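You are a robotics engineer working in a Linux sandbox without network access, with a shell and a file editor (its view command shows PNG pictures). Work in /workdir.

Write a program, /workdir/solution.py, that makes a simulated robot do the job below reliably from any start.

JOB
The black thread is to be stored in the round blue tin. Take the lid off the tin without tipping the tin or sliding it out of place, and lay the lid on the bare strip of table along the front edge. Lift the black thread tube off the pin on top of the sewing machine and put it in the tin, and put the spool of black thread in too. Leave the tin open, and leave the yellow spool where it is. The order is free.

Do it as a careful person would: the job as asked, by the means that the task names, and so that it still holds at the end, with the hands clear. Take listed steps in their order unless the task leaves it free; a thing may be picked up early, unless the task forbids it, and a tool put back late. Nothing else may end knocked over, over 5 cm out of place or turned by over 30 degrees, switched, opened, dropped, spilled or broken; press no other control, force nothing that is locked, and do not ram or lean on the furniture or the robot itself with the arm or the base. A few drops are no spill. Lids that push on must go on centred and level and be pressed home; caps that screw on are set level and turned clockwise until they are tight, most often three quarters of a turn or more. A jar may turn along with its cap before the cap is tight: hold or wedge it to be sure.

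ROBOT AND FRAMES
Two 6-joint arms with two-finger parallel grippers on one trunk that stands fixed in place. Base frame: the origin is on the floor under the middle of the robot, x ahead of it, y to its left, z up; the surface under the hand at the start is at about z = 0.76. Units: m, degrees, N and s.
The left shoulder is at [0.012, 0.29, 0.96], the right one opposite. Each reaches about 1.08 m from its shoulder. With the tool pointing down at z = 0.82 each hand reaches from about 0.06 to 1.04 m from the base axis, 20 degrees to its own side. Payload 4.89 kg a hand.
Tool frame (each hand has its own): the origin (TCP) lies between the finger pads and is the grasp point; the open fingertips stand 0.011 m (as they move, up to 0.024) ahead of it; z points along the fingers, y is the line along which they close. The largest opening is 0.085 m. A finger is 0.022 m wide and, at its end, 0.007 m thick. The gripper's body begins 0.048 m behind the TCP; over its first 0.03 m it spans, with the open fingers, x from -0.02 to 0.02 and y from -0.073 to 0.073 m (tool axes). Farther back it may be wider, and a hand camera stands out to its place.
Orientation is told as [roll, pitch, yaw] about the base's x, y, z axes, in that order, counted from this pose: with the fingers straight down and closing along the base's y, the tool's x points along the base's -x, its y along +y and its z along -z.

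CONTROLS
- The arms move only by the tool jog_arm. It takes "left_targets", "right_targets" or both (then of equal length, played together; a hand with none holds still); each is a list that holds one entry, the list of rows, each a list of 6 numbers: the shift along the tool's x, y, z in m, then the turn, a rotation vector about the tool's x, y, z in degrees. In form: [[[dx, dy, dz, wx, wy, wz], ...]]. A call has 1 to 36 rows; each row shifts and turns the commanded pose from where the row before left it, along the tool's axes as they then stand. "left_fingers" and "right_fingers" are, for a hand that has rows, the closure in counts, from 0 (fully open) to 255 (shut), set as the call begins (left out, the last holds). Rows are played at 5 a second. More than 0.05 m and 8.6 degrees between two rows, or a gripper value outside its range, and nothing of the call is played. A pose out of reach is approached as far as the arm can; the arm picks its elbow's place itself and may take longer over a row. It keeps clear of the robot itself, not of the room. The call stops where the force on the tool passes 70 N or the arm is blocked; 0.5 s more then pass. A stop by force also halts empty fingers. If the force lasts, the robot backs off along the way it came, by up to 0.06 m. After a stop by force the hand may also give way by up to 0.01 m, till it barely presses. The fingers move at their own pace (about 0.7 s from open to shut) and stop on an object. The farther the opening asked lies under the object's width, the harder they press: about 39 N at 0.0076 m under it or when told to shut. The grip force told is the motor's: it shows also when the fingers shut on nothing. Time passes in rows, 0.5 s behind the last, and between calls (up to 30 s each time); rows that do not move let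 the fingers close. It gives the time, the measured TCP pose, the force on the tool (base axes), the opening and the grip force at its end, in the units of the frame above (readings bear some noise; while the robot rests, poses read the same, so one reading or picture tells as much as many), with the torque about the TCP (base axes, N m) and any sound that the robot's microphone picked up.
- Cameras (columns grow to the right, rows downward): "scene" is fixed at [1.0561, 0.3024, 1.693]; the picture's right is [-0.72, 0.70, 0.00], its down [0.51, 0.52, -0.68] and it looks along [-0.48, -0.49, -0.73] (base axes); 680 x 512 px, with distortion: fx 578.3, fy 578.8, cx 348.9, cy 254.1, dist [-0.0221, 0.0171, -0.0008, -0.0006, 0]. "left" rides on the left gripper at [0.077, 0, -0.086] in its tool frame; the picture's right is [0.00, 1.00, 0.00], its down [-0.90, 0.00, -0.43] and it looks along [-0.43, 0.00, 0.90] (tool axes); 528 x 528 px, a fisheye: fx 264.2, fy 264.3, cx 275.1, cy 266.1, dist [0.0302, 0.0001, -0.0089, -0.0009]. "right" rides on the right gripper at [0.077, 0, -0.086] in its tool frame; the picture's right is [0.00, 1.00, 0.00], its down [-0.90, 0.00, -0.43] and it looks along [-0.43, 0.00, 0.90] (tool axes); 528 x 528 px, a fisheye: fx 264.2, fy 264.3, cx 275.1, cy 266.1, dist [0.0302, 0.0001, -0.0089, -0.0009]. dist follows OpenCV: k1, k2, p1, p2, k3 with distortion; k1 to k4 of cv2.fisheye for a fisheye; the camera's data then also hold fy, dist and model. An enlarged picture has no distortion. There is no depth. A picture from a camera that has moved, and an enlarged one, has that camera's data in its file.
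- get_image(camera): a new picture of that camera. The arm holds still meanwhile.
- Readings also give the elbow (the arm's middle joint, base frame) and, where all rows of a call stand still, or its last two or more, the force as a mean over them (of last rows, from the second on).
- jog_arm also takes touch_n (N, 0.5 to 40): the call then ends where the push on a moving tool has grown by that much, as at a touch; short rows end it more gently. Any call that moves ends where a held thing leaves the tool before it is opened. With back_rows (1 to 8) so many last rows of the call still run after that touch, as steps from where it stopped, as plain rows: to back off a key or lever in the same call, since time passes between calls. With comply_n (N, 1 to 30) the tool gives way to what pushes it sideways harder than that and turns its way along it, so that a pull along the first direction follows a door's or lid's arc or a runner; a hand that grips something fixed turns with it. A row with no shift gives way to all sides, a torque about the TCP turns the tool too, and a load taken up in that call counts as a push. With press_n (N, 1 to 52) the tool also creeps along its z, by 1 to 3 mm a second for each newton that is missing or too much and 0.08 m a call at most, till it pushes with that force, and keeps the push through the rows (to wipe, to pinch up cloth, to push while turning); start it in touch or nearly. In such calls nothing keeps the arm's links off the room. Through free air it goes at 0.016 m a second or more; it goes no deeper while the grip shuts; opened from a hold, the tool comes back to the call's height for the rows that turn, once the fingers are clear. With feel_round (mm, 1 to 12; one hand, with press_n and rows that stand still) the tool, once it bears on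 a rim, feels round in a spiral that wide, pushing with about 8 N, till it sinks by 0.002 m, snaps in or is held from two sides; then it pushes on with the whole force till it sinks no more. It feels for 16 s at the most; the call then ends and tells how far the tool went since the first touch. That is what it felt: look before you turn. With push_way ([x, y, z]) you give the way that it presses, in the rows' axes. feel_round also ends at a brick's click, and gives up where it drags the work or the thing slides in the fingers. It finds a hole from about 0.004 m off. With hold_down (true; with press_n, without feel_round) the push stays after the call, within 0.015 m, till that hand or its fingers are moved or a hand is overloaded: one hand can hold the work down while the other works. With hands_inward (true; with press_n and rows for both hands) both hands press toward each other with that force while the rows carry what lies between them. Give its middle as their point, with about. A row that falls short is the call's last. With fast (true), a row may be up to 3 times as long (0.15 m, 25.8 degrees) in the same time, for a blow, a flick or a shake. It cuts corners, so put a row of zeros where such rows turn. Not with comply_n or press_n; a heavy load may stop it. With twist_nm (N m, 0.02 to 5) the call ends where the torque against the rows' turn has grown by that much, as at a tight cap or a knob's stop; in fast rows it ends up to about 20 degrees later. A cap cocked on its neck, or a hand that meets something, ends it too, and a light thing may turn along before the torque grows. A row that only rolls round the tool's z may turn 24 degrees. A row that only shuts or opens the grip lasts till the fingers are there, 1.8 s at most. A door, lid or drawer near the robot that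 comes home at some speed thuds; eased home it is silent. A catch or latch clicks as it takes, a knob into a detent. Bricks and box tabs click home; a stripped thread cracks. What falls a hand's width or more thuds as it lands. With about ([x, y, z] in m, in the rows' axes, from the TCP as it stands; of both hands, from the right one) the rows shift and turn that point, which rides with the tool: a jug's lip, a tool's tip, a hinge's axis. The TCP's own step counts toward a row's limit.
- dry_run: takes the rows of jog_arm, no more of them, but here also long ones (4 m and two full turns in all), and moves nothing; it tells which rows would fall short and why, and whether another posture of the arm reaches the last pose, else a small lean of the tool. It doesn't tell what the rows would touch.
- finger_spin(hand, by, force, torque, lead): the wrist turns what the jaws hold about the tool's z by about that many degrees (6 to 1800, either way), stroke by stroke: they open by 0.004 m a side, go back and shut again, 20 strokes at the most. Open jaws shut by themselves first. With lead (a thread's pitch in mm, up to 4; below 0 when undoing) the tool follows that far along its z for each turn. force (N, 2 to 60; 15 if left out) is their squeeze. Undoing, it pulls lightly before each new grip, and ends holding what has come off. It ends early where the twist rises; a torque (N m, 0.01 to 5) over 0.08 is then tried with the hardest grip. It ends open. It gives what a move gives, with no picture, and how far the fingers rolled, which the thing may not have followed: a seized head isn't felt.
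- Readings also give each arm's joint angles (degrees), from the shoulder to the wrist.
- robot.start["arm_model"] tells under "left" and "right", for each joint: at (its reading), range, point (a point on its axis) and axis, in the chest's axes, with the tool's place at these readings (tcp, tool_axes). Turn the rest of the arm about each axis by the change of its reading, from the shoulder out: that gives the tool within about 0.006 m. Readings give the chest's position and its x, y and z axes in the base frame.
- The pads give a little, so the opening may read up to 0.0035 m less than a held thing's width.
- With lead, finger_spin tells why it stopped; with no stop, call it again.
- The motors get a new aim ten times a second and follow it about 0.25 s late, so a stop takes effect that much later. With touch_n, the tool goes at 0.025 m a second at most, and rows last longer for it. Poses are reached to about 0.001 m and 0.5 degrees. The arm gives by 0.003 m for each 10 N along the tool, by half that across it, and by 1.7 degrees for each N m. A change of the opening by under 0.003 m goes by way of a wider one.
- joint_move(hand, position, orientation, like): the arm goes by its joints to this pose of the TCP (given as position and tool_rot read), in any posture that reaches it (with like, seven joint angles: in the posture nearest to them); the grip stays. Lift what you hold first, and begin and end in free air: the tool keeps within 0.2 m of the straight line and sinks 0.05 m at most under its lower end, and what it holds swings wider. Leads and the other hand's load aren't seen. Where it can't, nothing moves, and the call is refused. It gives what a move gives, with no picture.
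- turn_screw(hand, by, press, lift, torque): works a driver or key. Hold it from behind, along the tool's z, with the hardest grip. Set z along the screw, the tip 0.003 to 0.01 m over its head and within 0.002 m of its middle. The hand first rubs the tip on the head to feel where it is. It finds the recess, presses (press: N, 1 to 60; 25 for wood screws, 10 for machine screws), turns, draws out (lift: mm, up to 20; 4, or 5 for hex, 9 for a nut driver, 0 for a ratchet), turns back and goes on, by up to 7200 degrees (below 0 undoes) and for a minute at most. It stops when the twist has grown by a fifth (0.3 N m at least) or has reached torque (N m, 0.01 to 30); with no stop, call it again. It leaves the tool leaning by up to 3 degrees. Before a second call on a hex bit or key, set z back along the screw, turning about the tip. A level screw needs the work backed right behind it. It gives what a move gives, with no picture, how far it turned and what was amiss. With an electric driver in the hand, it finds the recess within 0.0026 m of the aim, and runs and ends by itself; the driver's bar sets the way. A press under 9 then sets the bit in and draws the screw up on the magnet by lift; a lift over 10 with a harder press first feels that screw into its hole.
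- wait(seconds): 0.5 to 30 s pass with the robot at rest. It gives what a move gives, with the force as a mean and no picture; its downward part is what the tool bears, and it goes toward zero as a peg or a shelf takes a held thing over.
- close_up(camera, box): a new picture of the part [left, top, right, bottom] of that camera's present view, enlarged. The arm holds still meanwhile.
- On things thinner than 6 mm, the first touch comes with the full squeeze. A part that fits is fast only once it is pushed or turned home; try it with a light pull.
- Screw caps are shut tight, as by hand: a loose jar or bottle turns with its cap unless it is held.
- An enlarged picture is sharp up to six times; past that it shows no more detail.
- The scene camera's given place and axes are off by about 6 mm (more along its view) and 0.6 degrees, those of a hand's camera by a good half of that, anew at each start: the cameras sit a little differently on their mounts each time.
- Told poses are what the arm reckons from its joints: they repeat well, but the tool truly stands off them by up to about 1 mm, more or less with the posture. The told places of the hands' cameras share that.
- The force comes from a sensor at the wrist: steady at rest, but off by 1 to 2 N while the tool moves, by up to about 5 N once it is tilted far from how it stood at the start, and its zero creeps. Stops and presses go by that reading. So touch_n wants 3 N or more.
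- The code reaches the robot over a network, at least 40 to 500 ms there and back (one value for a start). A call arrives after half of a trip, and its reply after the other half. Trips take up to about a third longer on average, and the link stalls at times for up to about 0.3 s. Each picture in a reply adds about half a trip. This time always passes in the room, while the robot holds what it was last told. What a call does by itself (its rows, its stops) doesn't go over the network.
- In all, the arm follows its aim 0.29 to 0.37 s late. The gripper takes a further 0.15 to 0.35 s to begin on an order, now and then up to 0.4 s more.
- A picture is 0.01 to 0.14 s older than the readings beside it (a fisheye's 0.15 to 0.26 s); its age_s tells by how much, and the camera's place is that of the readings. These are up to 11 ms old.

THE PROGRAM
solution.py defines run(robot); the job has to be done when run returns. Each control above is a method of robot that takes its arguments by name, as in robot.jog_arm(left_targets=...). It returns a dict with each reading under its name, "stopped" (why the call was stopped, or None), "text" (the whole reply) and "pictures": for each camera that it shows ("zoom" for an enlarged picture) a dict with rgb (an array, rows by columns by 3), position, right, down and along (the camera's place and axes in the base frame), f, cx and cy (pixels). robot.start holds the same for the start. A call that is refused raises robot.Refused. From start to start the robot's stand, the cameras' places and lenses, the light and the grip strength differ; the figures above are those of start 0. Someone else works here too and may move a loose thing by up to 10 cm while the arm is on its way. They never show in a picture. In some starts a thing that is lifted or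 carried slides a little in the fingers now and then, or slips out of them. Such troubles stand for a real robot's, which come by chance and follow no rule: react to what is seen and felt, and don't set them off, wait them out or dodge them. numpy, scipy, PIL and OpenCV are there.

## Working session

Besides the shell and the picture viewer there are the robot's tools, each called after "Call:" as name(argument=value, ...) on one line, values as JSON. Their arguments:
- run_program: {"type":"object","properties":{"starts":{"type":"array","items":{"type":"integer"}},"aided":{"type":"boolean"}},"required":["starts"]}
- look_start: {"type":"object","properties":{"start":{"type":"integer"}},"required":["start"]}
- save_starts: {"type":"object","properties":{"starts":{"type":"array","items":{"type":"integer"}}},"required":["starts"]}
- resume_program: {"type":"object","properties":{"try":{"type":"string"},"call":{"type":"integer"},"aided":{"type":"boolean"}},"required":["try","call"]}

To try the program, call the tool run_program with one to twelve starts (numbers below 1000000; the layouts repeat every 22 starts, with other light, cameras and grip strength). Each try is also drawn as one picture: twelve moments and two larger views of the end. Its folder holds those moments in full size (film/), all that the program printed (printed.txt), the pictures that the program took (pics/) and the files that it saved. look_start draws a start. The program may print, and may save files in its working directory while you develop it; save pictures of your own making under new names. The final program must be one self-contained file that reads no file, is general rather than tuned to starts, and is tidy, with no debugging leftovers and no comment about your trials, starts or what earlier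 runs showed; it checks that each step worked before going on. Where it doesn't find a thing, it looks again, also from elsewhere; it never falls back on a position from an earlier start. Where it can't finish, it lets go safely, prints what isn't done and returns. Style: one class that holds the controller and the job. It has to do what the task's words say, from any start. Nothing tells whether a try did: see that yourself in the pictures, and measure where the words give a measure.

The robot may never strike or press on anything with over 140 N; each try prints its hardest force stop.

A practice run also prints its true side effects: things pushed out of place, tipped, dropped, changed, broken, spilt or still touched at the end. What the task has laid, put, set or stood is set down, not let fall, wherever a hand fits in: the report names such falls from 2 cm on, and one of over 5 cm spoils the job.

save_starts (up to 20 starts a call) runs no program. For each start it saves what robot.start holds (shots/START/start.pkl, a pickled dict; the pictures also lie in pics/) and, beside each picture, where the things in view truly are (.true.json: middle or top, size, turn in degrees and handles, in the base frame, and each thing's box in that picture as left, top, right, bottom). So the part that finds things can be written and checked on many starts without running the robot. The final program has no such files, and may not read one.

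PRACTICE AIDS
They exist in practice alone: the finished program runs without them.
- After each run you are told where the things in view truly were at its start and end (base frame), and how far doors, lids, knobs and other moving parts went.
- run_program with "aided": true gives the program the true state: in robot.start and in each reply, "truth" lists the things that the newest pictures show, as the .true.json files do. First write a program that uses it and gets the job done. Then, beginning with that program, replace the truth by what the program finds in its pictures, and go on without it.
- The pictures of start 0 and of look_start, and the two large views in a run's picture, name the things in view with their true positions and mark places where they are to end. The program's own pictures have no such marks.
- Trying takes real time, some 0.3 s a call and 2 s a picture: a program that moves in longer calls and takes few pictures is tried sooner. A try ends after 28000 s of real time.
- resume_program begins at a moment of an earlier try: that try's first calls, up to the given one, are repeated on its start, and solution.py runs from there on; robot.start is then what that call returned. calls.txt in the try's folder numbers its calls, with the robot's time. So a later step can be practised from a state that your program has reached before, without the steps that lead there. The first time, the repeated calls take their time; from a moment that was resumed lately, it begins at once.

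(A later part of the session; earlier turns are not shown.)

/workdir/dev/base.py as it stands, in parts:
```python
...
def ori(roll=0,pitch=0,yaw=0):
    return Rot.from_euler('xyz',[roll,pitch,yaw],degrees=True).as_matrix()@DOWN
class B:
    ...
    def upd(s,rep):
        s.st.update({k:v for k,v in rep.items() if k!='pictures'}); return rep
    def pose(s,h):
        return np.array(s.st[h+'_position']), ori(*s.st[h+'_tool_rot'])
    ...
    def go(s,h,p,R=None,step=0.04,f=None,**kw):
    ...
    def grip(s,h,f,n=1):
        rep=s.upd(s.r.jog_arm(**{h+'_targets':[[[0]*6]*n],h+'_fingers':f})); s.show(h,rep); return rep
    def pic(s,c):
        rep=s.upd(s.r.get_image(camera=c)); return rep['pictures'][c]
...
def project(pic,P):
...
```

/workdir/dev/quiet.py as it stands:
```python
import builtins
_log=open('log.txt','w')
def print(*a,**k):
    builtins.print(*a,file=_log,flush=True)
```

Call:
run_program(starts=[1,2,3,4,5,6,7,8], aided=true)

```text
start 1: the program ran to its end; ended at 66 s after 70 calls; force stops 0; side effects: none; picture: runs/005_start1/film.png
truly, at the start (base frame, m): trimmings tin middle [0.455, -0.14, 0.802], turned -90.0 degrees; thread tube middle [0.889, -0.118, 0.965], turned -90.0 degrees; thread spool middle [0.475, 0.11, 0.781], turned -90.0 degrees; lid middle [0.455, -0.14, 0.848], turned -90.0 degrees; pink cloth scrap middle [0.642, -0.358, 0.761], its own corners [[0.588, -0.426, 0.76], [0.689, -0.432, 0.765], [0.697, -0.293, 0.761], [0.597, -0.285, 0.761]], 100% lying open; blue denim patch middle [0.637, -0.495, 0.762], its own corners [[0.59, -0.553, 0.761], [0.674, -0.553, 0.763], [0.682, -0.438, 0.761], [0.599, -0.439, 0.762]], 100% lying open
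truly, at the end (base frame, m): trimmings tin middle [0.455, -0.14, 0.802], turned -90.0 degrees; thread tube middle [0.478, -0.162, 0.77], turned -90.0 degrees; thread spool middle [0.455, -0.11, 0.785], turned -90.0 degrees; thread spool middle [0.435, 0.23, 0.781], turned -90.0 degrees; pink cloth scrap middle [0.642, -0.358, 0.761], its own corners [[0.588, -0.426, 0.76], [0.689, -0.432, 0.765], [0.697, -0.293, 0.761], [0.597, -0.285, 0.761]], 100% lying open; lid middle [0.455, -0.4, 0.777], turned -90.0 degrees; stitch length lever middle [0.845, -0.254, 0.878], slid to 0.008 (shut 0.0, open 0.045); thread take-up lever middle [0.888, -0.021, 0.94], slid to -0.0002 (shut -0.008, open 0.02); foot pressure knob middle [0.899, -0.038, 0.967], turned to 0.0 degrees (shut 0.0, open 300.0); thread tension dial middle [0.888, -0.02, 0.904], turned to 120.0 degrees (shut 0.0, open 240.0); needle bar middle [0.886, -0.036, 0.847], slid to -0.0002 (shut -0.002, open 0.032); hand wheel middle [0.888, -0.327, 0.91], turned to 0.0 degrees (shut 0.0, open 360.0); needle threader middle [0.838, -0.311, 0.765], turned 97.0 degrees; bobbin winder latch middle [0.937, -0.251, 0.938], slid to 0.0 (shut 0.0, open 0.008); winder spindle middle [0.937, -0.259, 0.942], turned to 0.0 degrees (shut 0.0, open 360.0); blue denim patch middle [0.637, -0.495, 0.762], its own corners [[0.59, -0.553, 0.761], [0.674, -0.553, 0.763], [0.682, -0.438, 0.761], [0.599, -0.439, 0.762]], 100% lying open
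truly, parts that move: stitch length lever slides from 0 (shut) to 45 (open) mm: 8 at the start, 8 to 8 on the way, 8 at the end; thread take-up lever slides from -8 (shut) to 20 (open) mm: -0.2 at the start, -0.2 to -0.2 on the way, -0.2 at the end; foot pressure knob turns from 0 (shut) to 300 (open) degrees: 0 at the start, 0 to 0 on the way, 0 at the end; thread tension dial turns from 0 (shut) to 240 (open) degrees: 120 at the start, 120 to 120 on the way, 120 at the end; needle bar slides from -2 (shut) to 32 (open) mm: -0.2 at the start, -0.2 to -0.2 on the way, -0.2 at the end; motor pedal turns from 0 (shut) to 12 (open) degrees: -0 at the start, -0 to -0 on the way, -0 at the end; thread drawer slides from 0 (shut) to 290 (open) mm: 0 at the start, 0 to 0 on the way, 0 at the end; hand wheel turns from 0 (shut) to 360 (open) degrees: 0 at the start, 0 to 0 on the way, 0 at the end

start 2: the program ran to its end; ended at 108 s after 70 calls; force stops 0; side effects: none; picture: runs/005_start2/film.png
truly, at the start (base frame, m): trimmings tin middle [0.505, -0.14, 0.802], turned -90.0 degrees; thread tube middle [0.939, -0.118, 0.965], turned -90.0 degrees; thread spool middle [0.525, 0.11, 0.781], turned -90.0 degrees; pink cloth scrap middle [0.692, -0.358, 0.761], its own corners [[0.638, -0.426, 0.76], [0.739, -0.432, 0.765], [0.747, -0.293, 0.761], [0.647, -0.285, 0.761]], 100% lying open; lid middle [0.505, -0.14, 0.848], turned -90.0 degrees; blue denim patch middle [0.687, -0.495, 0.762], its own corners [[0.64, -0.553, 0.761], [0.724, -0.553, 0.763], [0.732, -0.438, 0.761], [0.649, -0.439, 0.762]], 100% lying open; hand wheel middle [0.938, -0.327, 0.91], turned to 0.0 degrees (shut 0.0, open 360.0); stitch length lever middle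 [0.895, -0.254, 0.878], slid to 0.008 (shut 0.0, open 0.045); motor pedal middle [0.814, -0.48, 0.796], turned to -0.0 degrees (shut 0.0, open 12.0); thread spool middle [0.485, 0.23, 0.781], turned -90.0 degrees
truly, at the end (base frame, m): trimmings tin middle [0.505, -0.14, 0.802], turned -90.0 degrees; thread tube middle [0.529, -0.161, 0.77], turned -89.0 degrees; thread spool middle [0.504, -0.111, 0.785], turned -90.0 degrees; thread spool middle [0.485, 0.23, 0.781], turned -90.0 degrees; pink cloth scrap middle [0.692, -0.358, 0.761], its own corners [[0.638, -0.426, 0.76], [0.739, -0.432, 0.765], [0.747, -0.293, 0.761], [0.647, -0.285, 0.761]], 100% lying open; lid middle [0.504, -0.4, 0.777], turned -90.0 degrees; stitch length lever middle [0.895, -0.254, 0.878], slid to 0.008 (shut 0.0, open 0.045); foot pressure knob middle [0.949, -0.038, 0.967], turned to 0.0 degrees (shut 0.0, open 300.0); thread tension dial middle [0.938, -0.02, 0.904], turned to 120.0 degrees (shut 0.0, open 240.0); needle bar middle [0.936, -0.036, 0.847], slid to -0.0002 (shut -0.002, open 0.032); hand wheel middle [0.938, -0.327, 0.91], turned to 0.0 degrees (shut 0.0, open 360.0); needle threader middle [0.888, -0.311, 0.765], turned 97.0 degrees; blue denim patch middle [0.687, -0.495, 0.762], its own corners [[0.64, -0.553, 0.761], [0.724, -0.553, 0.763], [0.732, -0.438, 0.761], [0.649, -0.439, 0.762]], 100% lying open; presser foot middle [0.946, -0.033, 0.789], slid to -0.0 (shut 0.0, open 0.009)
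truly, parts that move: hand wheel turns from 0 (shut) to 360 (open) degrees: 0 at the start, 0 to 0 on the way, 0 at the end; stitch length lever slides from 0 (shut) to 45 (open) mm: 8 at the start, 8 to 8 on the way, 8 at the end; motor pedal turns from 0 (shut) to 12 (open) degrees: -0 at the start, -0 to -0 on the way, -0 at the end; foot pressure knob turns from 0 (shut) to 300 (open) degrees: 0 at the start, 0 to 0 on the way, 0 at the end; thread tension dial turns from 0 (shut) to 240 (open) degrees: 120 at the start, 120 to 120 on the way, 120 at the end; needle bar slides from -2 (shut) to 32 (open) mm: -0.2 at the start, -0.2 to -0.2 on the way, -0.2 at the end; thread drawer slides from 0 (shut) to 290 (open) mm: 0 at the start, 0 to 0 on the way, 0 at the end; presser foot lever turns from 0 (shut) to 70 (open) degrees: -0 at the start, -0 to -0 on the way, -0 at the end

start 3: the program ran to its end; ended at 93 s after 70 calls; force stops 0; side effects: none; picture: runs/005_start3/film.png
truly, at the start (base frame, m): trimmings tin middle [0.555, -0.14, 0.802], turned -90.0 degrees; thread tube middle [0.989, -0.118, 0.965], turned -90.0 degrees; thread spool middle [0.575, 0.11, 0.781], turned -90.0 degrees; lid middle [0.555, -0.14, 0.848], turned -90.0 degrees; thread spool middle [0.535, 0.23, 0.781], turned -90.0 degrees
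truly, at the end (base frame, m): trimmings tin middle [0.555, -0.14, 0.802], turned -90.0 degrees; thread tube middle [0.579, -0.163, 0.77], turned -90.0 degrees; thread spool middle [0.554, -0.11, 0.785], turned -90.0 degrees; thread spool middle [0.535, 0.23, 0.781], turned -90.0 degrees; pink cloth scrap middle [0.742, -0.358, 0.761], its own corners [[0.688, -0.426, 0.76], [0.789, -0.432, 0.765], [0.797, -0.293, 0.761], [0.697, -0.285, 0.761]], 100% lying open; lid middle [0.555, -0.4, 0.777], turned -90.0 degrees; stitch length lever middle [0.945, -0.254, 0.878], slid to 0.008 (shut 0.0, open 0.045); foot pressure knob middle [0.999, -0.038, 0.967], turned to 0.0 degrees (shut 0.0, open 300.0); thread tension dial middle [0.988, -0.02, 0.904], turned to 120.0 degrees (shut 0.0, open 240.0); needle bar middle [0.986, -0.036, 0.847], slid to -0.0002 (shut -0.002, open 0.032); hand wheel middle [0.988, -0.327, 0.91], turned to 0.0 degrees (shut 0.0, open 360.0); needle threader middle [0.938, -0.311, 0.765], turned 97.0 degrees; bobbin winder latch middle [1.037, -0.251, 0.938], slid to 0.0 (shut 0.0, open 0.008); winder spindle middle [1.037, -0.259, 0.942], turned to 0.0 degrees (shut 0.0, open 360.0); needle threader middle [0.936, -0.332, 0.761], turned -90.0 degrees; blue denim patch middle [0.737, -0.495, 0.762], its own corners [[0.69, -0.553, 0.761], [0.774, -0.553, 0.763], [0.782, -0.438, 0.761], [0.699, -0.439, 0.762]], 100% lying open
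truly, parts that move: stitch length lever slides from 0 (shut) to 45 (open) mm: 8 at the start, 8 to 8 on the way, 8 at the end; foot pressure knob turns from 0 (shut) to 300 (open) degrees: 0 at the start, 0 to 0 on the way, 0 at the end; thread tension dial turns from 0 (shut) to 240 (open) degrees: 120 at the start, 120 to 120 on the way, 120 at the end; needle bar slides from -2 (shut) to 32 (open) mm: -0.2 at the start, -0.2 to -0.2 on the way, -0.2 at the end; motor pedal turns from 0 (shut) to 12 (open) degrees: -0 at the start, -0 to -0 on the way, -0 at the end; thread drawer slides from 0 (shut) to 290 (open) mm: 0 at the start, 0 to 0 on the way, 0 at the end; hand wheel turns from 0 (shut) to 360 (open) degrees: 0 at the start, 0 to 0 on the way, 0 at the end; bobbin winder latch slides from 0 (shut) to 8 (open) mm: 0 at the start, 0 to 0 on the way, 0 at the end

start 4: the program ran to its end; ended at 70 s after 70 calls; force stops 0; side effects: none; picture: runs/005_start4/film.png
truly, at the start (base frame, m): trimmings tin middle [0.455, -0.14, 0.802], turned -90.0 degrees; thread tube middle [0.889, -0.118, 0.965], turned -90.0 degrees; thread spool middle [0.475, 0.11, 0.781], turned -90.0 degrees; lid middle [0.455, -0.14, 0.848], turned -90.0 degrees
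truly, at the end (base frame, m): trimmings tin middle [0.455, -0.14, 0.802], turned -90.0 degrees; thread tube middle [0.48, -0.157, 0.77], turned -90.0 degrees; thread spool middle [0.454, -0.11, 0.785], turned -97.0 degrees; thread spool middle [0.435, 0.23, 0.781], turned -90.0 degrees; pink cloth scrap middle [0.642, -0.358, 0.761], its own corners [[0.588, -0.426, 0.76], [0.689, -0.432, 0.765], [0.697, -0.293, 0.761], [0.597, -0.285, 0.761]], 100% lying open; lid middle [0.455, -0.4, 0.777], turned -90.0 degrees; stitch length lever middle [0.845, -0.254, 0.878], slid to 0.008 (shut 0.0, open 0.045); thread take-up lever middle [0.888, -0.021, 0.94], slid to -0.0002 (shut -0.008, open 0.02); foot pressure knob middle [0.899, -0.038, 0.967], turned to 0.0 degrees (shut 0.0, open 300.0); thread tension dial middle [0.888, -0.02, 0.904], turned to 120.0 degrees (shut 0.0, open 240.0); needle bar middle [0.886, -0.036, 0.847], slid to -0.0002 (shut -0.002, open 0.032); hand wheel middle [0.888, -0.327, 0.91], turned to 0.0 degrees (shut 0.0, open 360.0); needle threader middle [0.838, -0.311, 0.765], turned 97.0 degrees; bobbin winder latch middle [0.937, -0.251, 0.938], slid to 0.0 (shut 0.0, open 0.008); winder spindle middle [0.937, -0.259, 0.942], turned to 0.0 degrees (shut 0.0, open 360.0); needle threader middle [0.836, -0.332, 0.761], turned -90.0 degrees
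truly, parts that move: stitch length lever slides from 0 (shut) to 45 (open) mm: 8 at the start, 8 to 8 on the way, 8 at the end; thread take-up lever slides from -8 (shut) to 20 (open) mm: -0.2 at the start, -0.2 to -0.2 on the way, -0.2 at the end; foot pressure knob turns from 0 (shut) to 300 (open) degrees: 0 at the start, 0 to 0 on the way, 0 at the end; thread tension dial turns from 0 (shut) to 240 (open) degrees: 120 at the start, 120 to 120 on the way, 120 at the end; needle bar slides from -2 (shut) to 32 (open) mm: -0.2 at the start, -0.2 to -0.2 on the way, -0.2 at the end; motor pedal turns from 0 (shut) to 12 (open) degrees: -0 at the start, -0 to -0 on the way, -0 at the end; thread drawer slides from 0 (shut) to 290 (open) mm: 0 at the start, 0 to 0 on the way, 0 at the end; hand wheel turns from 0 (shut) to 360 (open) degrees: 0 at the start, 0 to 0 on the way, 0 at the end

start 5: the program ran to its end; ended at 75 s after 70 calls; force stops 0; side effects: none; picture: runs/005_start5/film.png
truly, at the start (base frame, m): trimmings tin middle [0.505, -0.14, 0.802], turned -90.0 degrees; thread tube middle [0.939, -0.118, 0.965], turned -90.0 degrees; thread spool middle [0.525, 0.11, 0.781], turned -90.0 degrees; lid middle [0.505, -0.14, 0.848], turned -90.0 degrees
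truly, at the end (base frame, m): trimmings tin middle [0.505, -0.14, 0.802], turned -90.0 degrees; thread tube middle [0.528, -0.158, 0.77], turned -90.0 degrees; thread spool middle [0.505, -0.11, 0.785], turned -90.0 degrees; thread spool middle [0.485, 0.23, 0.781], turned -90.0 degrees; pink cloth scrap middle [0.692, -0.358, 0.761], its own corners [[0.638, -0.426, 0.76], [0.739, -0.432, 0.765], [0.747, -0.293, 0.761], [0.647, -0.285, 0.761]], 100% lying open; lid middle [0.505, -0.4, 0.777], turned -90.0 degrees; stitch length lever middle [0.895, -0.254, 0.878], slid to 0.008 (shut 0.0, open 0.045); thread take-up lever middle [0.938, -0.021, 0.94], slid to -0.0002 (shut -0.008, open 0.02); foot pressure knob middle [0.949, -0.038, 0.967], turned to 0.0 degrees (shut 0.0, open 300.0); thread tension dial middle [0.938, -0.02, 0.904], turned to 120.0 degrees (shut 0.0, open 240.0); needle bar middle [0.936, -0.036, 0.847], slid to -0.0002 (shut -0.002, open 0.032); hand wheel middle [0.938, -0.327, 0.91], turned to 0.0 degrees (shut 0.0, open 360.0); needle threader middle [0.888, -0.311, 0.765], turned 97.0 degrees; bobbin winder latch middle [0.987, -0.251, 0.938], slid to 0.0 (shut 0.0, open 0.008); winder spindle middle [0.987, -0.259, 0.942], turned to 0.0 degrees (shut 0.0, open 360.0); needle threader middle [0.886, -0.332, 0.761], turned -90.0 degrees
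truly, parts that move: stitch length lever slides from 0 (shut) to 45 (open) mm: 8 at the start, 8 to 8 on the way, 8 at the end; thread take-up lever slides from -8 (shut) to 20 (open) mm: -0.2 at the start, -0.2 to -0.2 on the way, -0.2 at the end; foot pressure knob turns from 0 (shut) to 300 (open) degrees: 0 at the start, 0 to 0 on the way, 0 at the end; thread tension dial turns from 0 (shut) to 240 (open) degrees: 120 at the start, 120 to 120 on the way, 120 at the end; needle bar slides from -2 (shut) to 32 (open) mm: -0.2 at the start, -0.2 to -0.2 on the way, -0.2 at the end; motor pedal turns from 0 (shut) to 12 (open) degrees: -0 at the start, -0 to -0 on the way, -0 at the end; thread drawer slides from 0 (shut) to 290 (open) mm: 0 at the start, 0 to 0 on the way, 0 at the end; hand wheel turns from 0 (shut) to 360 (open) degrees: 0 at the start, 0 to 0 on the way, 0 at the end

start 6: the program ran to its end; ended at 73 s after 70 calls; force stops 0; side effects: none; picture: runs/005_start6/film.png
truly, at the start (base frame, m): trimmings tin middle [0.555, -0.14, 0.802], turned -90.0 degrees; thread tube middle [0.989, -0.118, 0.965], turned -90.0 degrees; thread spool middle [0.575, 0.11, 0.781], turned -90.0 degrees; lid middle [0.555, -0.14, 0.848], turned -90.0 degrees
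truly, at the end (base frame, m): trimmings tin middle [0.555, -0.139, 0.802], turned -90.0 degrees; thread tube middle [0.578, -0.16, 0.77], turned -90.0 degrees; thread spool middle [0.555, -0.108, 0.785], turned -91.0 degrees; thread spool middle [0.535, 0.23, 0.781], turned -90.0 degrees; lid middle [0.556, -0.399, 0.777], turned -90.0 degrees; pink cloth scrap middle [0.742, -0.358, 0.761], its own corners [[0.688, -0.425, 0.76], [0.79, -0.432, 0.765], [0.797, -0.292, 0.761], [0.697, -0.285, 0.761]], 100% lying open; stitch length lever middle [0.945, -0.253, 0.878], slid to 0.008 (shut 0.0, open 0.045); thread take-up lever middle [0.988, -0.021, 0.94], slid to -0.0002 (shut -0.008, open 0.02); foot pressure knob middle [1.0, -0.037, 0.967], turned to 0.0 degrees (shut 0.0, open 300.0); thread tension dial middle [0.988, -0.02, 0.904], turned to 120.0 degrees (shut 0.0, open 240.0); needle bar middle [0.987, -0.036, 0.847], slid to -0.0002 (shut -0.002, open 0.032); hand wheel middle [0.988, -0.327, 0.91], turned to 0.0 degrees (shut 0.0, open 360.0); needle threader middle [0.938, -0.311, 0.765], turned 97.0 degrees; bobbin winder latch middle [1.037, -0.25, 0.938], slid to 0.0 (shut 0.0, open 0.008); winder spindle middle [1.037, -0.259, 0.942], turned to 0.0 degrees (shut 0.0, open 360.0); needle threader middle [0.936, -0.332, 0.761], turned -90.0 degrees
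truly, parts that move: stitch length lever slides from 0 (shut) to 45 (open) mm: 8 at the start, 8 to 8 on the way, 8 at the end; thread take-up lever slides from -8 (shut) to 20 (open) mm: -0.2 at the start, -0.2 to -0.2 on the way, -0.2 at the end; foot pressure knob turns from 0 (shut) to 300 (open) degrees: 0 at the start, 0 to 0 on the way, 0 at the end; thread tension dial turns from 0 (shut) to 240 (open) degrees: 120 at the start, 120 to 120 on the way, 120 at the end; needle bar slides from -2 (shut) to 32 (open) mm: -0.2 at the start, -0.2 to -0.2 on the way, -0.2 at the end; motor pedal turns from 0 (shut) to 12 (open) degrees: -0 at the start, -0 to -0 on the way, -0 at the end; thread drawer slides from 0 (shut) to 290 (open) mm: 0 at the start, 0 to 0 on the way, 0 at the end; hand wheel turns from 0 (shut) to 360 (open) degrees: 0 at the start, 0 to 0 on the way, 0 at the end

start 7: the program ran to its end; ended at 89 s after 70 calls; force stops 0; side effects: none; picture: runs/005_start7/film.png
truly, at the start (base frame, m): trimmings tin middle [0.455, -0.14, 0.802], turned -90.0 degrees; thread tube middle [0.889, -0.118, 0.965], turned -90.0 degrees; thread spool middle [0.475, 0.11, 0.781], turned -90.0 degrees; lid middle [0.455, -0.14, 0.848], turned -90.0 degrees
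truly, at the end (base frame, m): trimmings tin middle [0.455, -0.139, 0.802], turned -90.0 degrees; thread tube middle [0.48, -0.155, 0.77], turned -90.0 degrees; thread spool middle [0.455, -0.108, 0.785], turned -82.0 degrees; thread spool middle [0.435, 0.23, 0.781], turned -90.0 degrees; pink cloth scrap middle [0.642, -0.358, 0.761], its own corners [[0.588, -0.426, 0.76], [0.689, -0.432, 0.765], [0.697, -0.293, 0.761], [0.597, -0.285, 0.761]], 100% lying open; lid middle [0.455, -0.4, 0.777], turned -90.0 degrees; stitch length lever middle [0.845, -0.254, 0.878], slid to 0.008 (shut 0.0, open 0.045); thread take-up lever middle [0.888, -0.021, 0.94], slid to -0.0002 (shut -0.008, open 0.02); foot pressure knob middle [0.899, -0.038, 0.967], turned to 0.0 degrees (shut 0.0, open 300.0); thread tension dial middle [0.888, -0.02, 0.904], turned to 120.0 degrees (shut 0.0, open 240.0); needle bar middle [0.886, -0.036, 0.847], slid to -0.0002 (shut -0.002, open 0.032); hand wheel middle [0.888, -0.327, 0.91], turned to 0.0 degrees (shut 0.0, open 360.0); needle threader middle [0.838, -0.311, 0.765], turned 97.0 degrees; bobbin winder latch middle [0.937, -0.251, 0.938], slid to 0.0 (shut 0.0, open 0.008); winder spindle middle [0.937, -0.259, 0.942], turned to 0.0 degrees (shut 0.0, open 360.0); needle threader middle [0.836, -0.332, 0.761], turned -90.0 degrees
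truly, parts that move: stitch length lever slides from 0 (shut) to 45 (open) mm: 8 at the start, 8 to 8 on the way, 8 at the end; thread take-up lever slides from -8 (shut) to 20 (open) mm: -0.2 at the start, -0.2 to -0.2 on the way, -0.2 at the end; foot pressure knob turns from 0 (shut) to 300 (open) degrees: 0 at the start, 0 to 0 on the way, 0 at the end; thread tension dial turns from 0 (shut) to 240 (open) degrees: 120 at the start, 120 to 120 on the way, 120 at the end; needle bar slides from -2 (shut) to 32 (open) mm: -0.2 at the start, -0.2 to -0.2 on the way, -0.2 at the end; motor pedal turns from 0 (shut) to 12 (open) degrees: -0 at the start, -0 to -0 on the way, -0 at the end; thread drawer slides from 0 (shut) to 290 (open) mm: 0 at the start, 0 to 0 on the way, 0 at the end; hand wheel turns from 0 (shut) to 360 (open) degrees: 0 at the start, 0 to 0 on the way, 0 at the end

start 8: the program ran to its end; ended at 76 s after 70 calls; force stops 0; side effects: none; picture: runs/005_start8/film.png
truly, at the start (base frame, m): trimmings tin middle [0.505, -0.14, 0.802], turned -90.0 degrees; thread tube middle [0.939, -0.118, 0.965], turned -90.0 degrees; thread spool middle [0.525, 0.11, 0.781], turned -90.0 degrees; lid middle [0.505, -0.14, 0.848], turned -90.0 degrees; thread spool middle [0.485, 0.23, 0.781], turned -90.0 degrees
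truly, at the end (base frame, m): trimmings tin middle [0.505, -0.14, 0.802], turned -90.0 degrees; thread tube middle [0.528, -0.161, 0.77], turned -90.0 degrees; thread spool middle [0.504, -0.11, 0.785], turned -90.0 degrees; thread spool middle [0.485, 0.23, 0.781], turned -90.0 degrees; pink cloth scrap middle [0.692, -0.358, 0.761], its own corners [[0.638, -0.426, 0.76], [0.739, -0.432, 0.765], [0.747, -0.293, 0.761], [0.647, -0.285, 0.761]], 100% lying open; lid middle [0.505, -0.4, 0.777], turned -90.0 degrees; stitch length lever middle [0.895, -0.254, 0.878], slid to 0.008 (shut 0.0, open 0.045); thread take-up lever middle [0.938, -0.021, 0.94], slid to -0.0002 (shut -0.008, open 0.02); foot pressure knob middle [0.949, -0.038, 0.967], turned to 0.0 degrees (shut 0.0, open 300.0); thread tension dial middle [0.938, -0.02, 0.904], turned to 120.0 degrees (shut 0.0, open 240.0); needle bar middle [0.936, -0.036, 0.847], slid to -0.0002 (shut -0.002, open 0.032); hand wheel middle [0.938, -0.327, 0.91], turned to 0.0 degrees (shut 0.0, open 360.0); needle threader middle [0.888, -0.311, 0.765], turned 97.0 degrees; bobbin winder latch middle [0.987, -0.251, 0.938], slid to 0.0 (shut 0.0, open 0.008); winder spindle middle [0.987, -0.259, 0.942], turned to 0.0 degrees (shut 0.0, open 360.0); blue denim patch middle [0.687, -0.495, 0.762], its own corners [[0.64, -0.553, 0.761], [0.724, -0.553, 0.763], [0.732, -0.438, 0.761], [0.649, -0.439, 0.762]], 100% lying open
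truly, parts that move: stitch length lever slides from 0 (shut) to 45 (open) mm: 8 at the start, 8 to 8 on the way, 8 at the end; thread take-up lever slides from -8 (shut) to 20 (open) mm: -0.2 at the start, -0.2 to -0.2 on the way, -0.2 at the end; foot pressure knob turns from 0 (shut) to 300 (open) degrees: 0 at the start, 0 to 0 on the way, 0 at the end; thread tension dial turns from 0 (shut) to 240 (open) degrees: 120 at the start, 120 to 120 on the way, 120 at the end; needle bar slides from -2 (shut) to 32 (open) mm: -0.2 at the start, -0.2 to -0.2 on the way, -0.2 at the end; motor pedal turns from 0 (shut) to 12 (open) degrees: -0 at the start, -0 to -0 on the way, -0 at the end; thread drawer slides from 0 (shut) to 290 (open) mm: 0 at the start, 0 to 0 on the way, 0 at the end; hand wheel turns from 0 (shut) to 360 (open) degrees: 0 at the start, 0 to 0 on the way, 0 at the end
```

```bash
cd /workdir; for s in 1 2 3 4 5 6 7 8; do echo "== $s"; python - <<E
import re,ast
L=open('runs/005_start$s/log.txt').read().splitlines()
p=None
for l in L:
    if l.startswith('t='):
        p=ast.literal_eval(re.search(r'p=(\[.*?\])',l).group(1)); o=float(re.search(r'open=([\d.]+)',l).group(1)); g=float(re.search(r'gf=([-\d.]+)',l).group(1))
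    elif 'HEARD' in l: print(l.strip(),end='; ')
    elif 'TRUTH' in l and p and g>5:
        T=ast.literal_eval(l.split('TRUTH')[1].strip())
        n='lid' if 0.017<o<0.024 else 'thread tube' if o<0.017 else 'thread spool'
        c=min([t for t in T if t[0]==n],key=lambda t:sum((a-b)**2 for a,b in zip(t[1],p)))
        print(n[-4:],[round((a-b)*1000) for a,b in zip(c[1],p)],c[2],end='; ')
print(g)
E
done
```

```text
== 1
HEARD : pop; lid [0, 0, -27] 0; lid [0, 0, -27] 0; lid [0, 0, -27] 0; tube [6, 0, -10] 0; tube [6, 0, -10] 0; tube [5, 0, -9] 0; tube [-8, 0, -8] 75; tube [-8, 0, -8] 75; pool [0, -1, -11] 0; pool [-1, -1, -11] 1; pool [-1, 0, -10] 0; 0.2
== 2
HEARD : pop; lid [0, 0, -27] 0; lid [-1, 0, -28] 0; lid [-1, 0, -27] 0; tube [5, -1, -10] 0; tube [5, -1, -10] 0; tube [4, 0, -10] 0; tube [-8, 0, -7] 75; tube [-8, -1, -6] 75; pool [0, 0, -11] 0; pool [0, 0, -11] 0; pool [-1, -1, -10] 0; 0.1
== 3
HEARD : pop; lid [0, 0, -28] 0; lid [0, -1, -32] 3; lid [0, 0, -31] 0; tube [6, -1, -10] 0; tube [6, -1, -10] 0; tube [5, 0, -10] 0; tube [-9, -1, -7] 75; tube [-9, 0, -8] 75; pool [-1, -1, -11] 0; pool [-1, 0, -11] 0; pool [-1, 0, -10] 0; 0.1
== 4
HEARD : pop; lid [0, 0, -27] 0; lid [0, 0, -27] 0; lid [0, 0, -27] 0; tube [6, 0, -9] 0; tube [5, 0, -9] 0; tube [5, 0, -9] 0; tube [-8, 0, -9] 75; tube [-7, 1, -8] 75; pool [-1, 0, -11] 0; pool [0, 0, -11] 0; pool [0, 0, -10] 0; 0.1
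== 5
HEARD : pop; lid [-1, 0, -27] 0; lid [-1, 0, -27] 0; lid [0, 0, -27] 0; tube [6, 0, -9] 1; tube [5, -1, -9] 0; tube [5, 0, -9] 0; tube [-9, 0, -8] 75; tube [-8, 0, -8] 75; pool [1, 0, -11] 0; pool [1, -1, -10] 0; pool [0, 0, -12] 0; 0.0
== 6
HEARD : pop; lid [0, 1, -29] 0; lid [0, 1, -29] 0; lid [1, 1, -28] 0; tube [7, 1, -10] 0; tube [7, 1, -10] 0; tube [7, 1, -10] 0; tube [-9, 1, -8] 75; tube [-9, 1, -9] 75; pool [-1, 1, -12] 0; pool [0, 1, -11] 0; pool [0, 1, -11] 0; 0.0
== 7
HEARD : pop; lid [0, 1, -27] 0; lid [0, 1, -27] 0; lid [0, 0, -28] 0; tube [7, 1, -9] 0; tube [7, 1, -9] 0; tube [6, 0, -9] 0; tube [-7, 1, -9] 75; tube [-7, 1, -9] 75; pool [-1, 1, -11] 0; pool [0, 0, -11] 0; pool [0, 1, -9] 0; 0.0
== 8
HEARD : pop; lid [0, 0, -28] 0; lid [1, 0, -28] 0; lid [0, 0, -28] 0; tube [6, 0, -10] 0; tube [4, 0, -10] 1; tube [4, 1, -9] 1; tube [-9, -1, -7] 74; tube [-9, 0, -7] 74; pool [-1, 0, -11] 0; pool [0, 0, -10] 0; pool [-1, 0, -10] 0; 0.0
```

```bash
cd /workdir; cat > /tmp/m.py <<'E'
import sys; sys.path.insert(0,'dev')
from base import *
import json
ims=[]
for s in range(40):
    d=pickle.load(open(f'shots/{s}/start.pkl','rb')); p=d['pictures']['right']
    T=json.load(open(f'shots/{s}/pics/000_right.true.json'))['things']; tin=np.array([t for t in T if t['name']=='trimmings tin'][0]['centre'])
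    def col(P):
        uv=project(p,P).round().astype(int); return np.median(p['rgb'][uv[:,1],uv[:,0]],0).astype(int)
    g=np.random.rand(300,2)-.5
    wood=col(np.c_[tin[0]+g[:,0]*.2,-.45+g[:,1]*.3,np.full(300,.76)])
    lid=col(np.c_[tin[0]+g[:,0]*.13,tin[1]+g[:,1]*.13,np.full(300,.848)])
    fl=col(np.c_[tin[0]-.17+g[:,0]*.03,-.45+g[:,1]*.3,np.full(300,.76)])
    if s%3==0: print(s,'wood',wood,'lid',lid,'floor',fl,'f',p['f'],p['cx'],p['cy'],p['age_s'])
    im=cv2.resize(p['rgb'][40:440,:,::-1],None,fx=.42,fy=.42,interpolation=cv2.INTER_AREA).copy(); cv2.putText(im,str(s),(3,14),0,.5,(0,255,255)); ims.append(im)
cv2.imwrite('v/a.png',np.vstack([np.hstack(ims[i:i+8]) for i in range(0,40,8)]))
E
python /tmp/m.py
```

```text
0 wood [181 123  70] lid [ 99 127 199] floor [114 108  90] f 264.2 275.1 266.1 0.188
3 wood [149 117  77] lid [ 81 114 199] floor [92 97 91] f 264.2 275.1 266.1 0.198
6 wood [179 130  84] lid [103 133 218] floor [123 121 109] f 264.2 275.1 266.1 0.241
9 wood [137 101  61] lid [ 80 106 165] floor [108 104  91] f 264.2 275.1 266.1 0.201
12 wood [132  97  57] lid [ 81 102 152] floor [81 78 65] f 264.2 275.1 266.1 0.222
15 wood [142 106  68] lid [ 79 104 175] floor [88 88 79] f 264.2 275.1 266.1 0.227
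18 wood [132  96  60] lid [ 73  96 163] floor [69 68 58] f 264.2 275.1 266.1 0.182
21 wood [154 118  79] lid [ 93 124 204] floor [83 84 75] f 264.2 275.1 266.1 0.243
24 wood [129 100  64] lid [ 79 104 160] floor [65 64 54] f 264.2 275.1 266.1 0.197
27 wood [142 103  59] lid [ 93 114 160] floor [90 86 70] f 264.2 275.1 266.1 0.256
30 wood [124  94  57] lid [ 69  92 144] floor [76 76 65] f 264.2 275.1 266.1 0.231
33 wood [135 105  67] lid [ 82 108 163] floor [88 90 80] f 264.2 275.1 266.1 0.205
36 wood [169 127  77] lid [ 95 127 205] floor [96 96 81] f 264.2 275.1 266.1 0.229
39 wood [160 121  80] lid [ 89 125 219] floor [88 91 85] f 264.2 275.1 266.1 0.181
```

View /workdir/v/a.png

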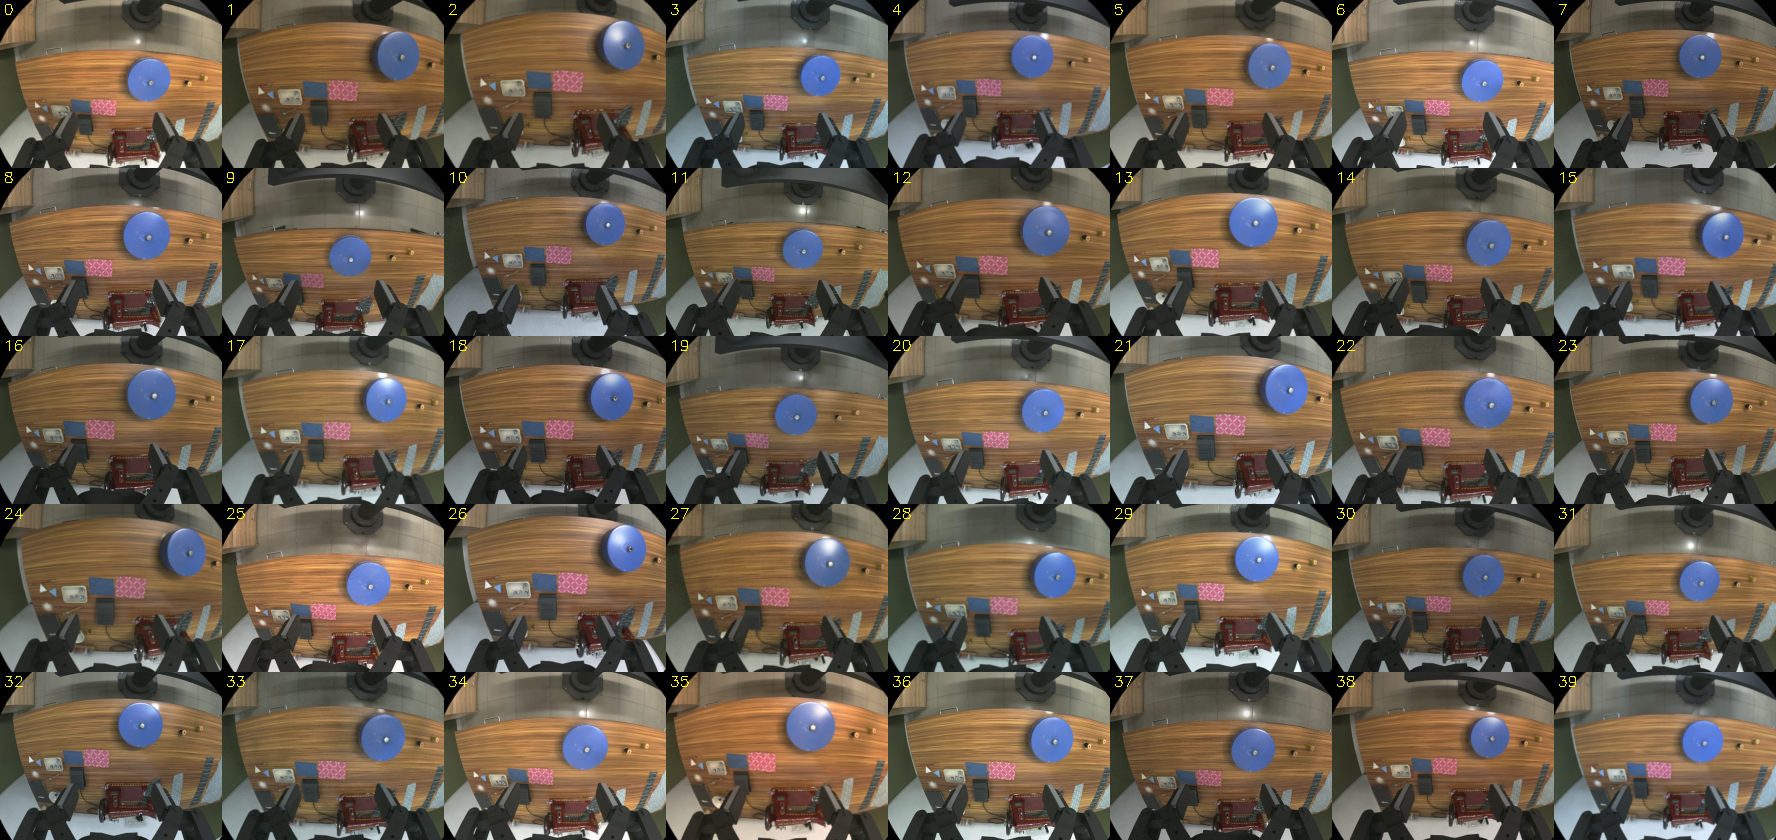

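```bash
cd /workdir; df -h . | tail -1; cat > dev/e3.py <<'E'
def run(robot):
    b=B(robot); D=[]; H='right'
    rng=np.random.default_rng(int(abs(robot.start['right_position'][0])*1e4))
    def get(name):
        return np.array(sorted([t['centre'] for t in b.st['truth'] if t['name']==name],key=lambda c:c[1])[0])
    def snap(tag):
        b.upd(robot.jog_arm(right_targets=[[[0]*6]]))
        p=dict(b.pic(H)); p['rgb']=cv2.imencode('.png',p['rgb'])[1]
        D.append(dict(tag=tag,pic=p,pose=b.pose(H),opening=b.st['right_opening'],truth=b.st['truth']))
    CAM=np.array([.077,0,-.086])
    def cam(P,R,**k): b.go(H,np.array(P)-R@CAM,R,**k)
    tin=get('trimmings tin'); tube=get('thread tube'); spool=get('thread spool'); x,y=tin[:2]
    b.go('left',[0.40,0.45,1.15],ori())
    cam([x,y-.15,1.2],ori()); snap('survey')
    cam([x,y,1.12],ori(0,0,70)); snap('cal')
    cam([x,y,1.06],ori(0,0,-70)); snap('cal')
    cam([x,y,1.08],ori()); snap('cal')
    b.go(H,[x,y,0.93],ori(),f=110); snap('hover')
    b.go(H,[x,y,0.88],ori(),step=0.02); snap('knob')
    b.go(H,[x,y,0.86],ori(),step=0.003,touch_n=3)
    p,_=b.pose(H); b.go(H,p+[0,0,.002],ori())
    b.grip(H,255,4); print(b.st['right_mean force'])
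    for i in range(8):
        p,_=b.pose(H); b.upd(robot.jog_arm(right_targets=[[[0,0,-.001,0,0,0],[0]*6,[0]*6,[0]*6]])); print(b.st['right_position'],b.st['right_mean force'],'pop' in b.st['text'])
    b.go(H,[x,y,0.905],ori(),step=0.005); snap('lidheld')
    b.upd(robot.wait(seconds=1)); print('lid load',b.st['right_mean force'])
    b.go(H,[x,y-0.26,0.905],ori(),step=0.03)
    b.go(H,[x,y-0.26,0.82],ori(),step=0.03)
    b.go(H,[x,y-0.26,0.795],ori(),step=0.003,touch_n=3)
    b.grip(H,110)
    b.go(H,[x,y-0.26,0.95],ori())
    cam([x,y-.26,1.06],ori(),f=0); snap('liddown')
    cam([x,y,1.08],ori()); snap('tin')
    R=ori(0,-65,0)
    cam(tube+[-.32,rng.uniform(-.08,.08),.08],R); snap('tubefar')
    R=ori(0,-75,0); z=R[:,2]
    b.go(H,tube+[-.075,0,.04],R,f=100); snap('tubenear')
    g=tube+[0,0,0.006]-z*0.004
    b.go(H,g,R,step=0.02); snap('tubegrip')
    b.grip(H,255)
    b.go(H,g+[0,0,0.06],R,step=0.01); snap('tubeheld')
    b.go(H,g+[-0.1,0,0.06],R)
    b.go(H,[x+rng.uniform(.14,.26),y+rng.uniform(-.05,.05),rng.uniform(.85,.98)],ori(0,rng.uniform(-40,0),0)); b.grip(H,0)
    p,_=b.pose(H); b.go(H,p+[-.03,0,.08],ori())
    cam([x+.1,y,1.15],ori(0,-10,0)); snap('tubelost')
    try:
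        t=get('thread tube'); print('tube',t)
        if t[2]>.7 and t[0]<.86:
            cam([t[0]-.05,t[1],1.0],ori()); snap('tubelying')
    except Exception as e: print(e)
    cam([spool[0]-.1,spool[1]-.05,1.08],ori()); snap('spoolfar')
    b.go(H,[spool[0],spool[1],0.86],ori(),f=60); snap('spoolnear')
    b.go(H,[spool[0],spool[1],0.79],ori(),step=0.02); snap('spoolgrip')
    b.grip(H,255)
    b.go(H,[spool[0],spool[1],0.90],ori(),step=0.02)
    d=[x+rng.uniform(-.03,.05),rng.choice([y+.02,y+.17]),0.90]
    b.go(H,d,ori(rng.uniform(-25,25),rng.uniform(-25,25),0)); snap('spoolheld'); b.grip(H,0)
    cam([x-.03,d[1],1.1],ori()); snap('spoollost')
    cam([x,y,1.06],ori()); snap('tin2')
    # lid drop
    b.go(H,[x,y-.26,.93],ori(),f=110); b.go(H,[x,y-.26,.804],ori(),step=.02); b.grip(H,255)
    b.go(H,[x,y-.26,.905],ori(),step=.02)
    off=[.03,.08,.12,.16,.19][rng.integers(5)]; print('off',off)
    b.go(H,[x,y-off,.905],ori(),step=.02); b.grip(H,0)
    b.go(H,[x,y-off,1.0],ori())
    cam([x,y-off,1.15],ori()); snap('lidlost')
    cam([x+.03,y-off-.13,1.12],ori()); snap('lidlost')
    cam([x-.03,y-off+.08,1.12],ori()); snap('lidlost')
    pickle.dump(D,open('data.pkl','wb'))
E
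cat dev/quiet.py dev/base.py dev/e3.py > solution.py
```

```text
/dev/vda        252G  1.8G   80G   3% /
```

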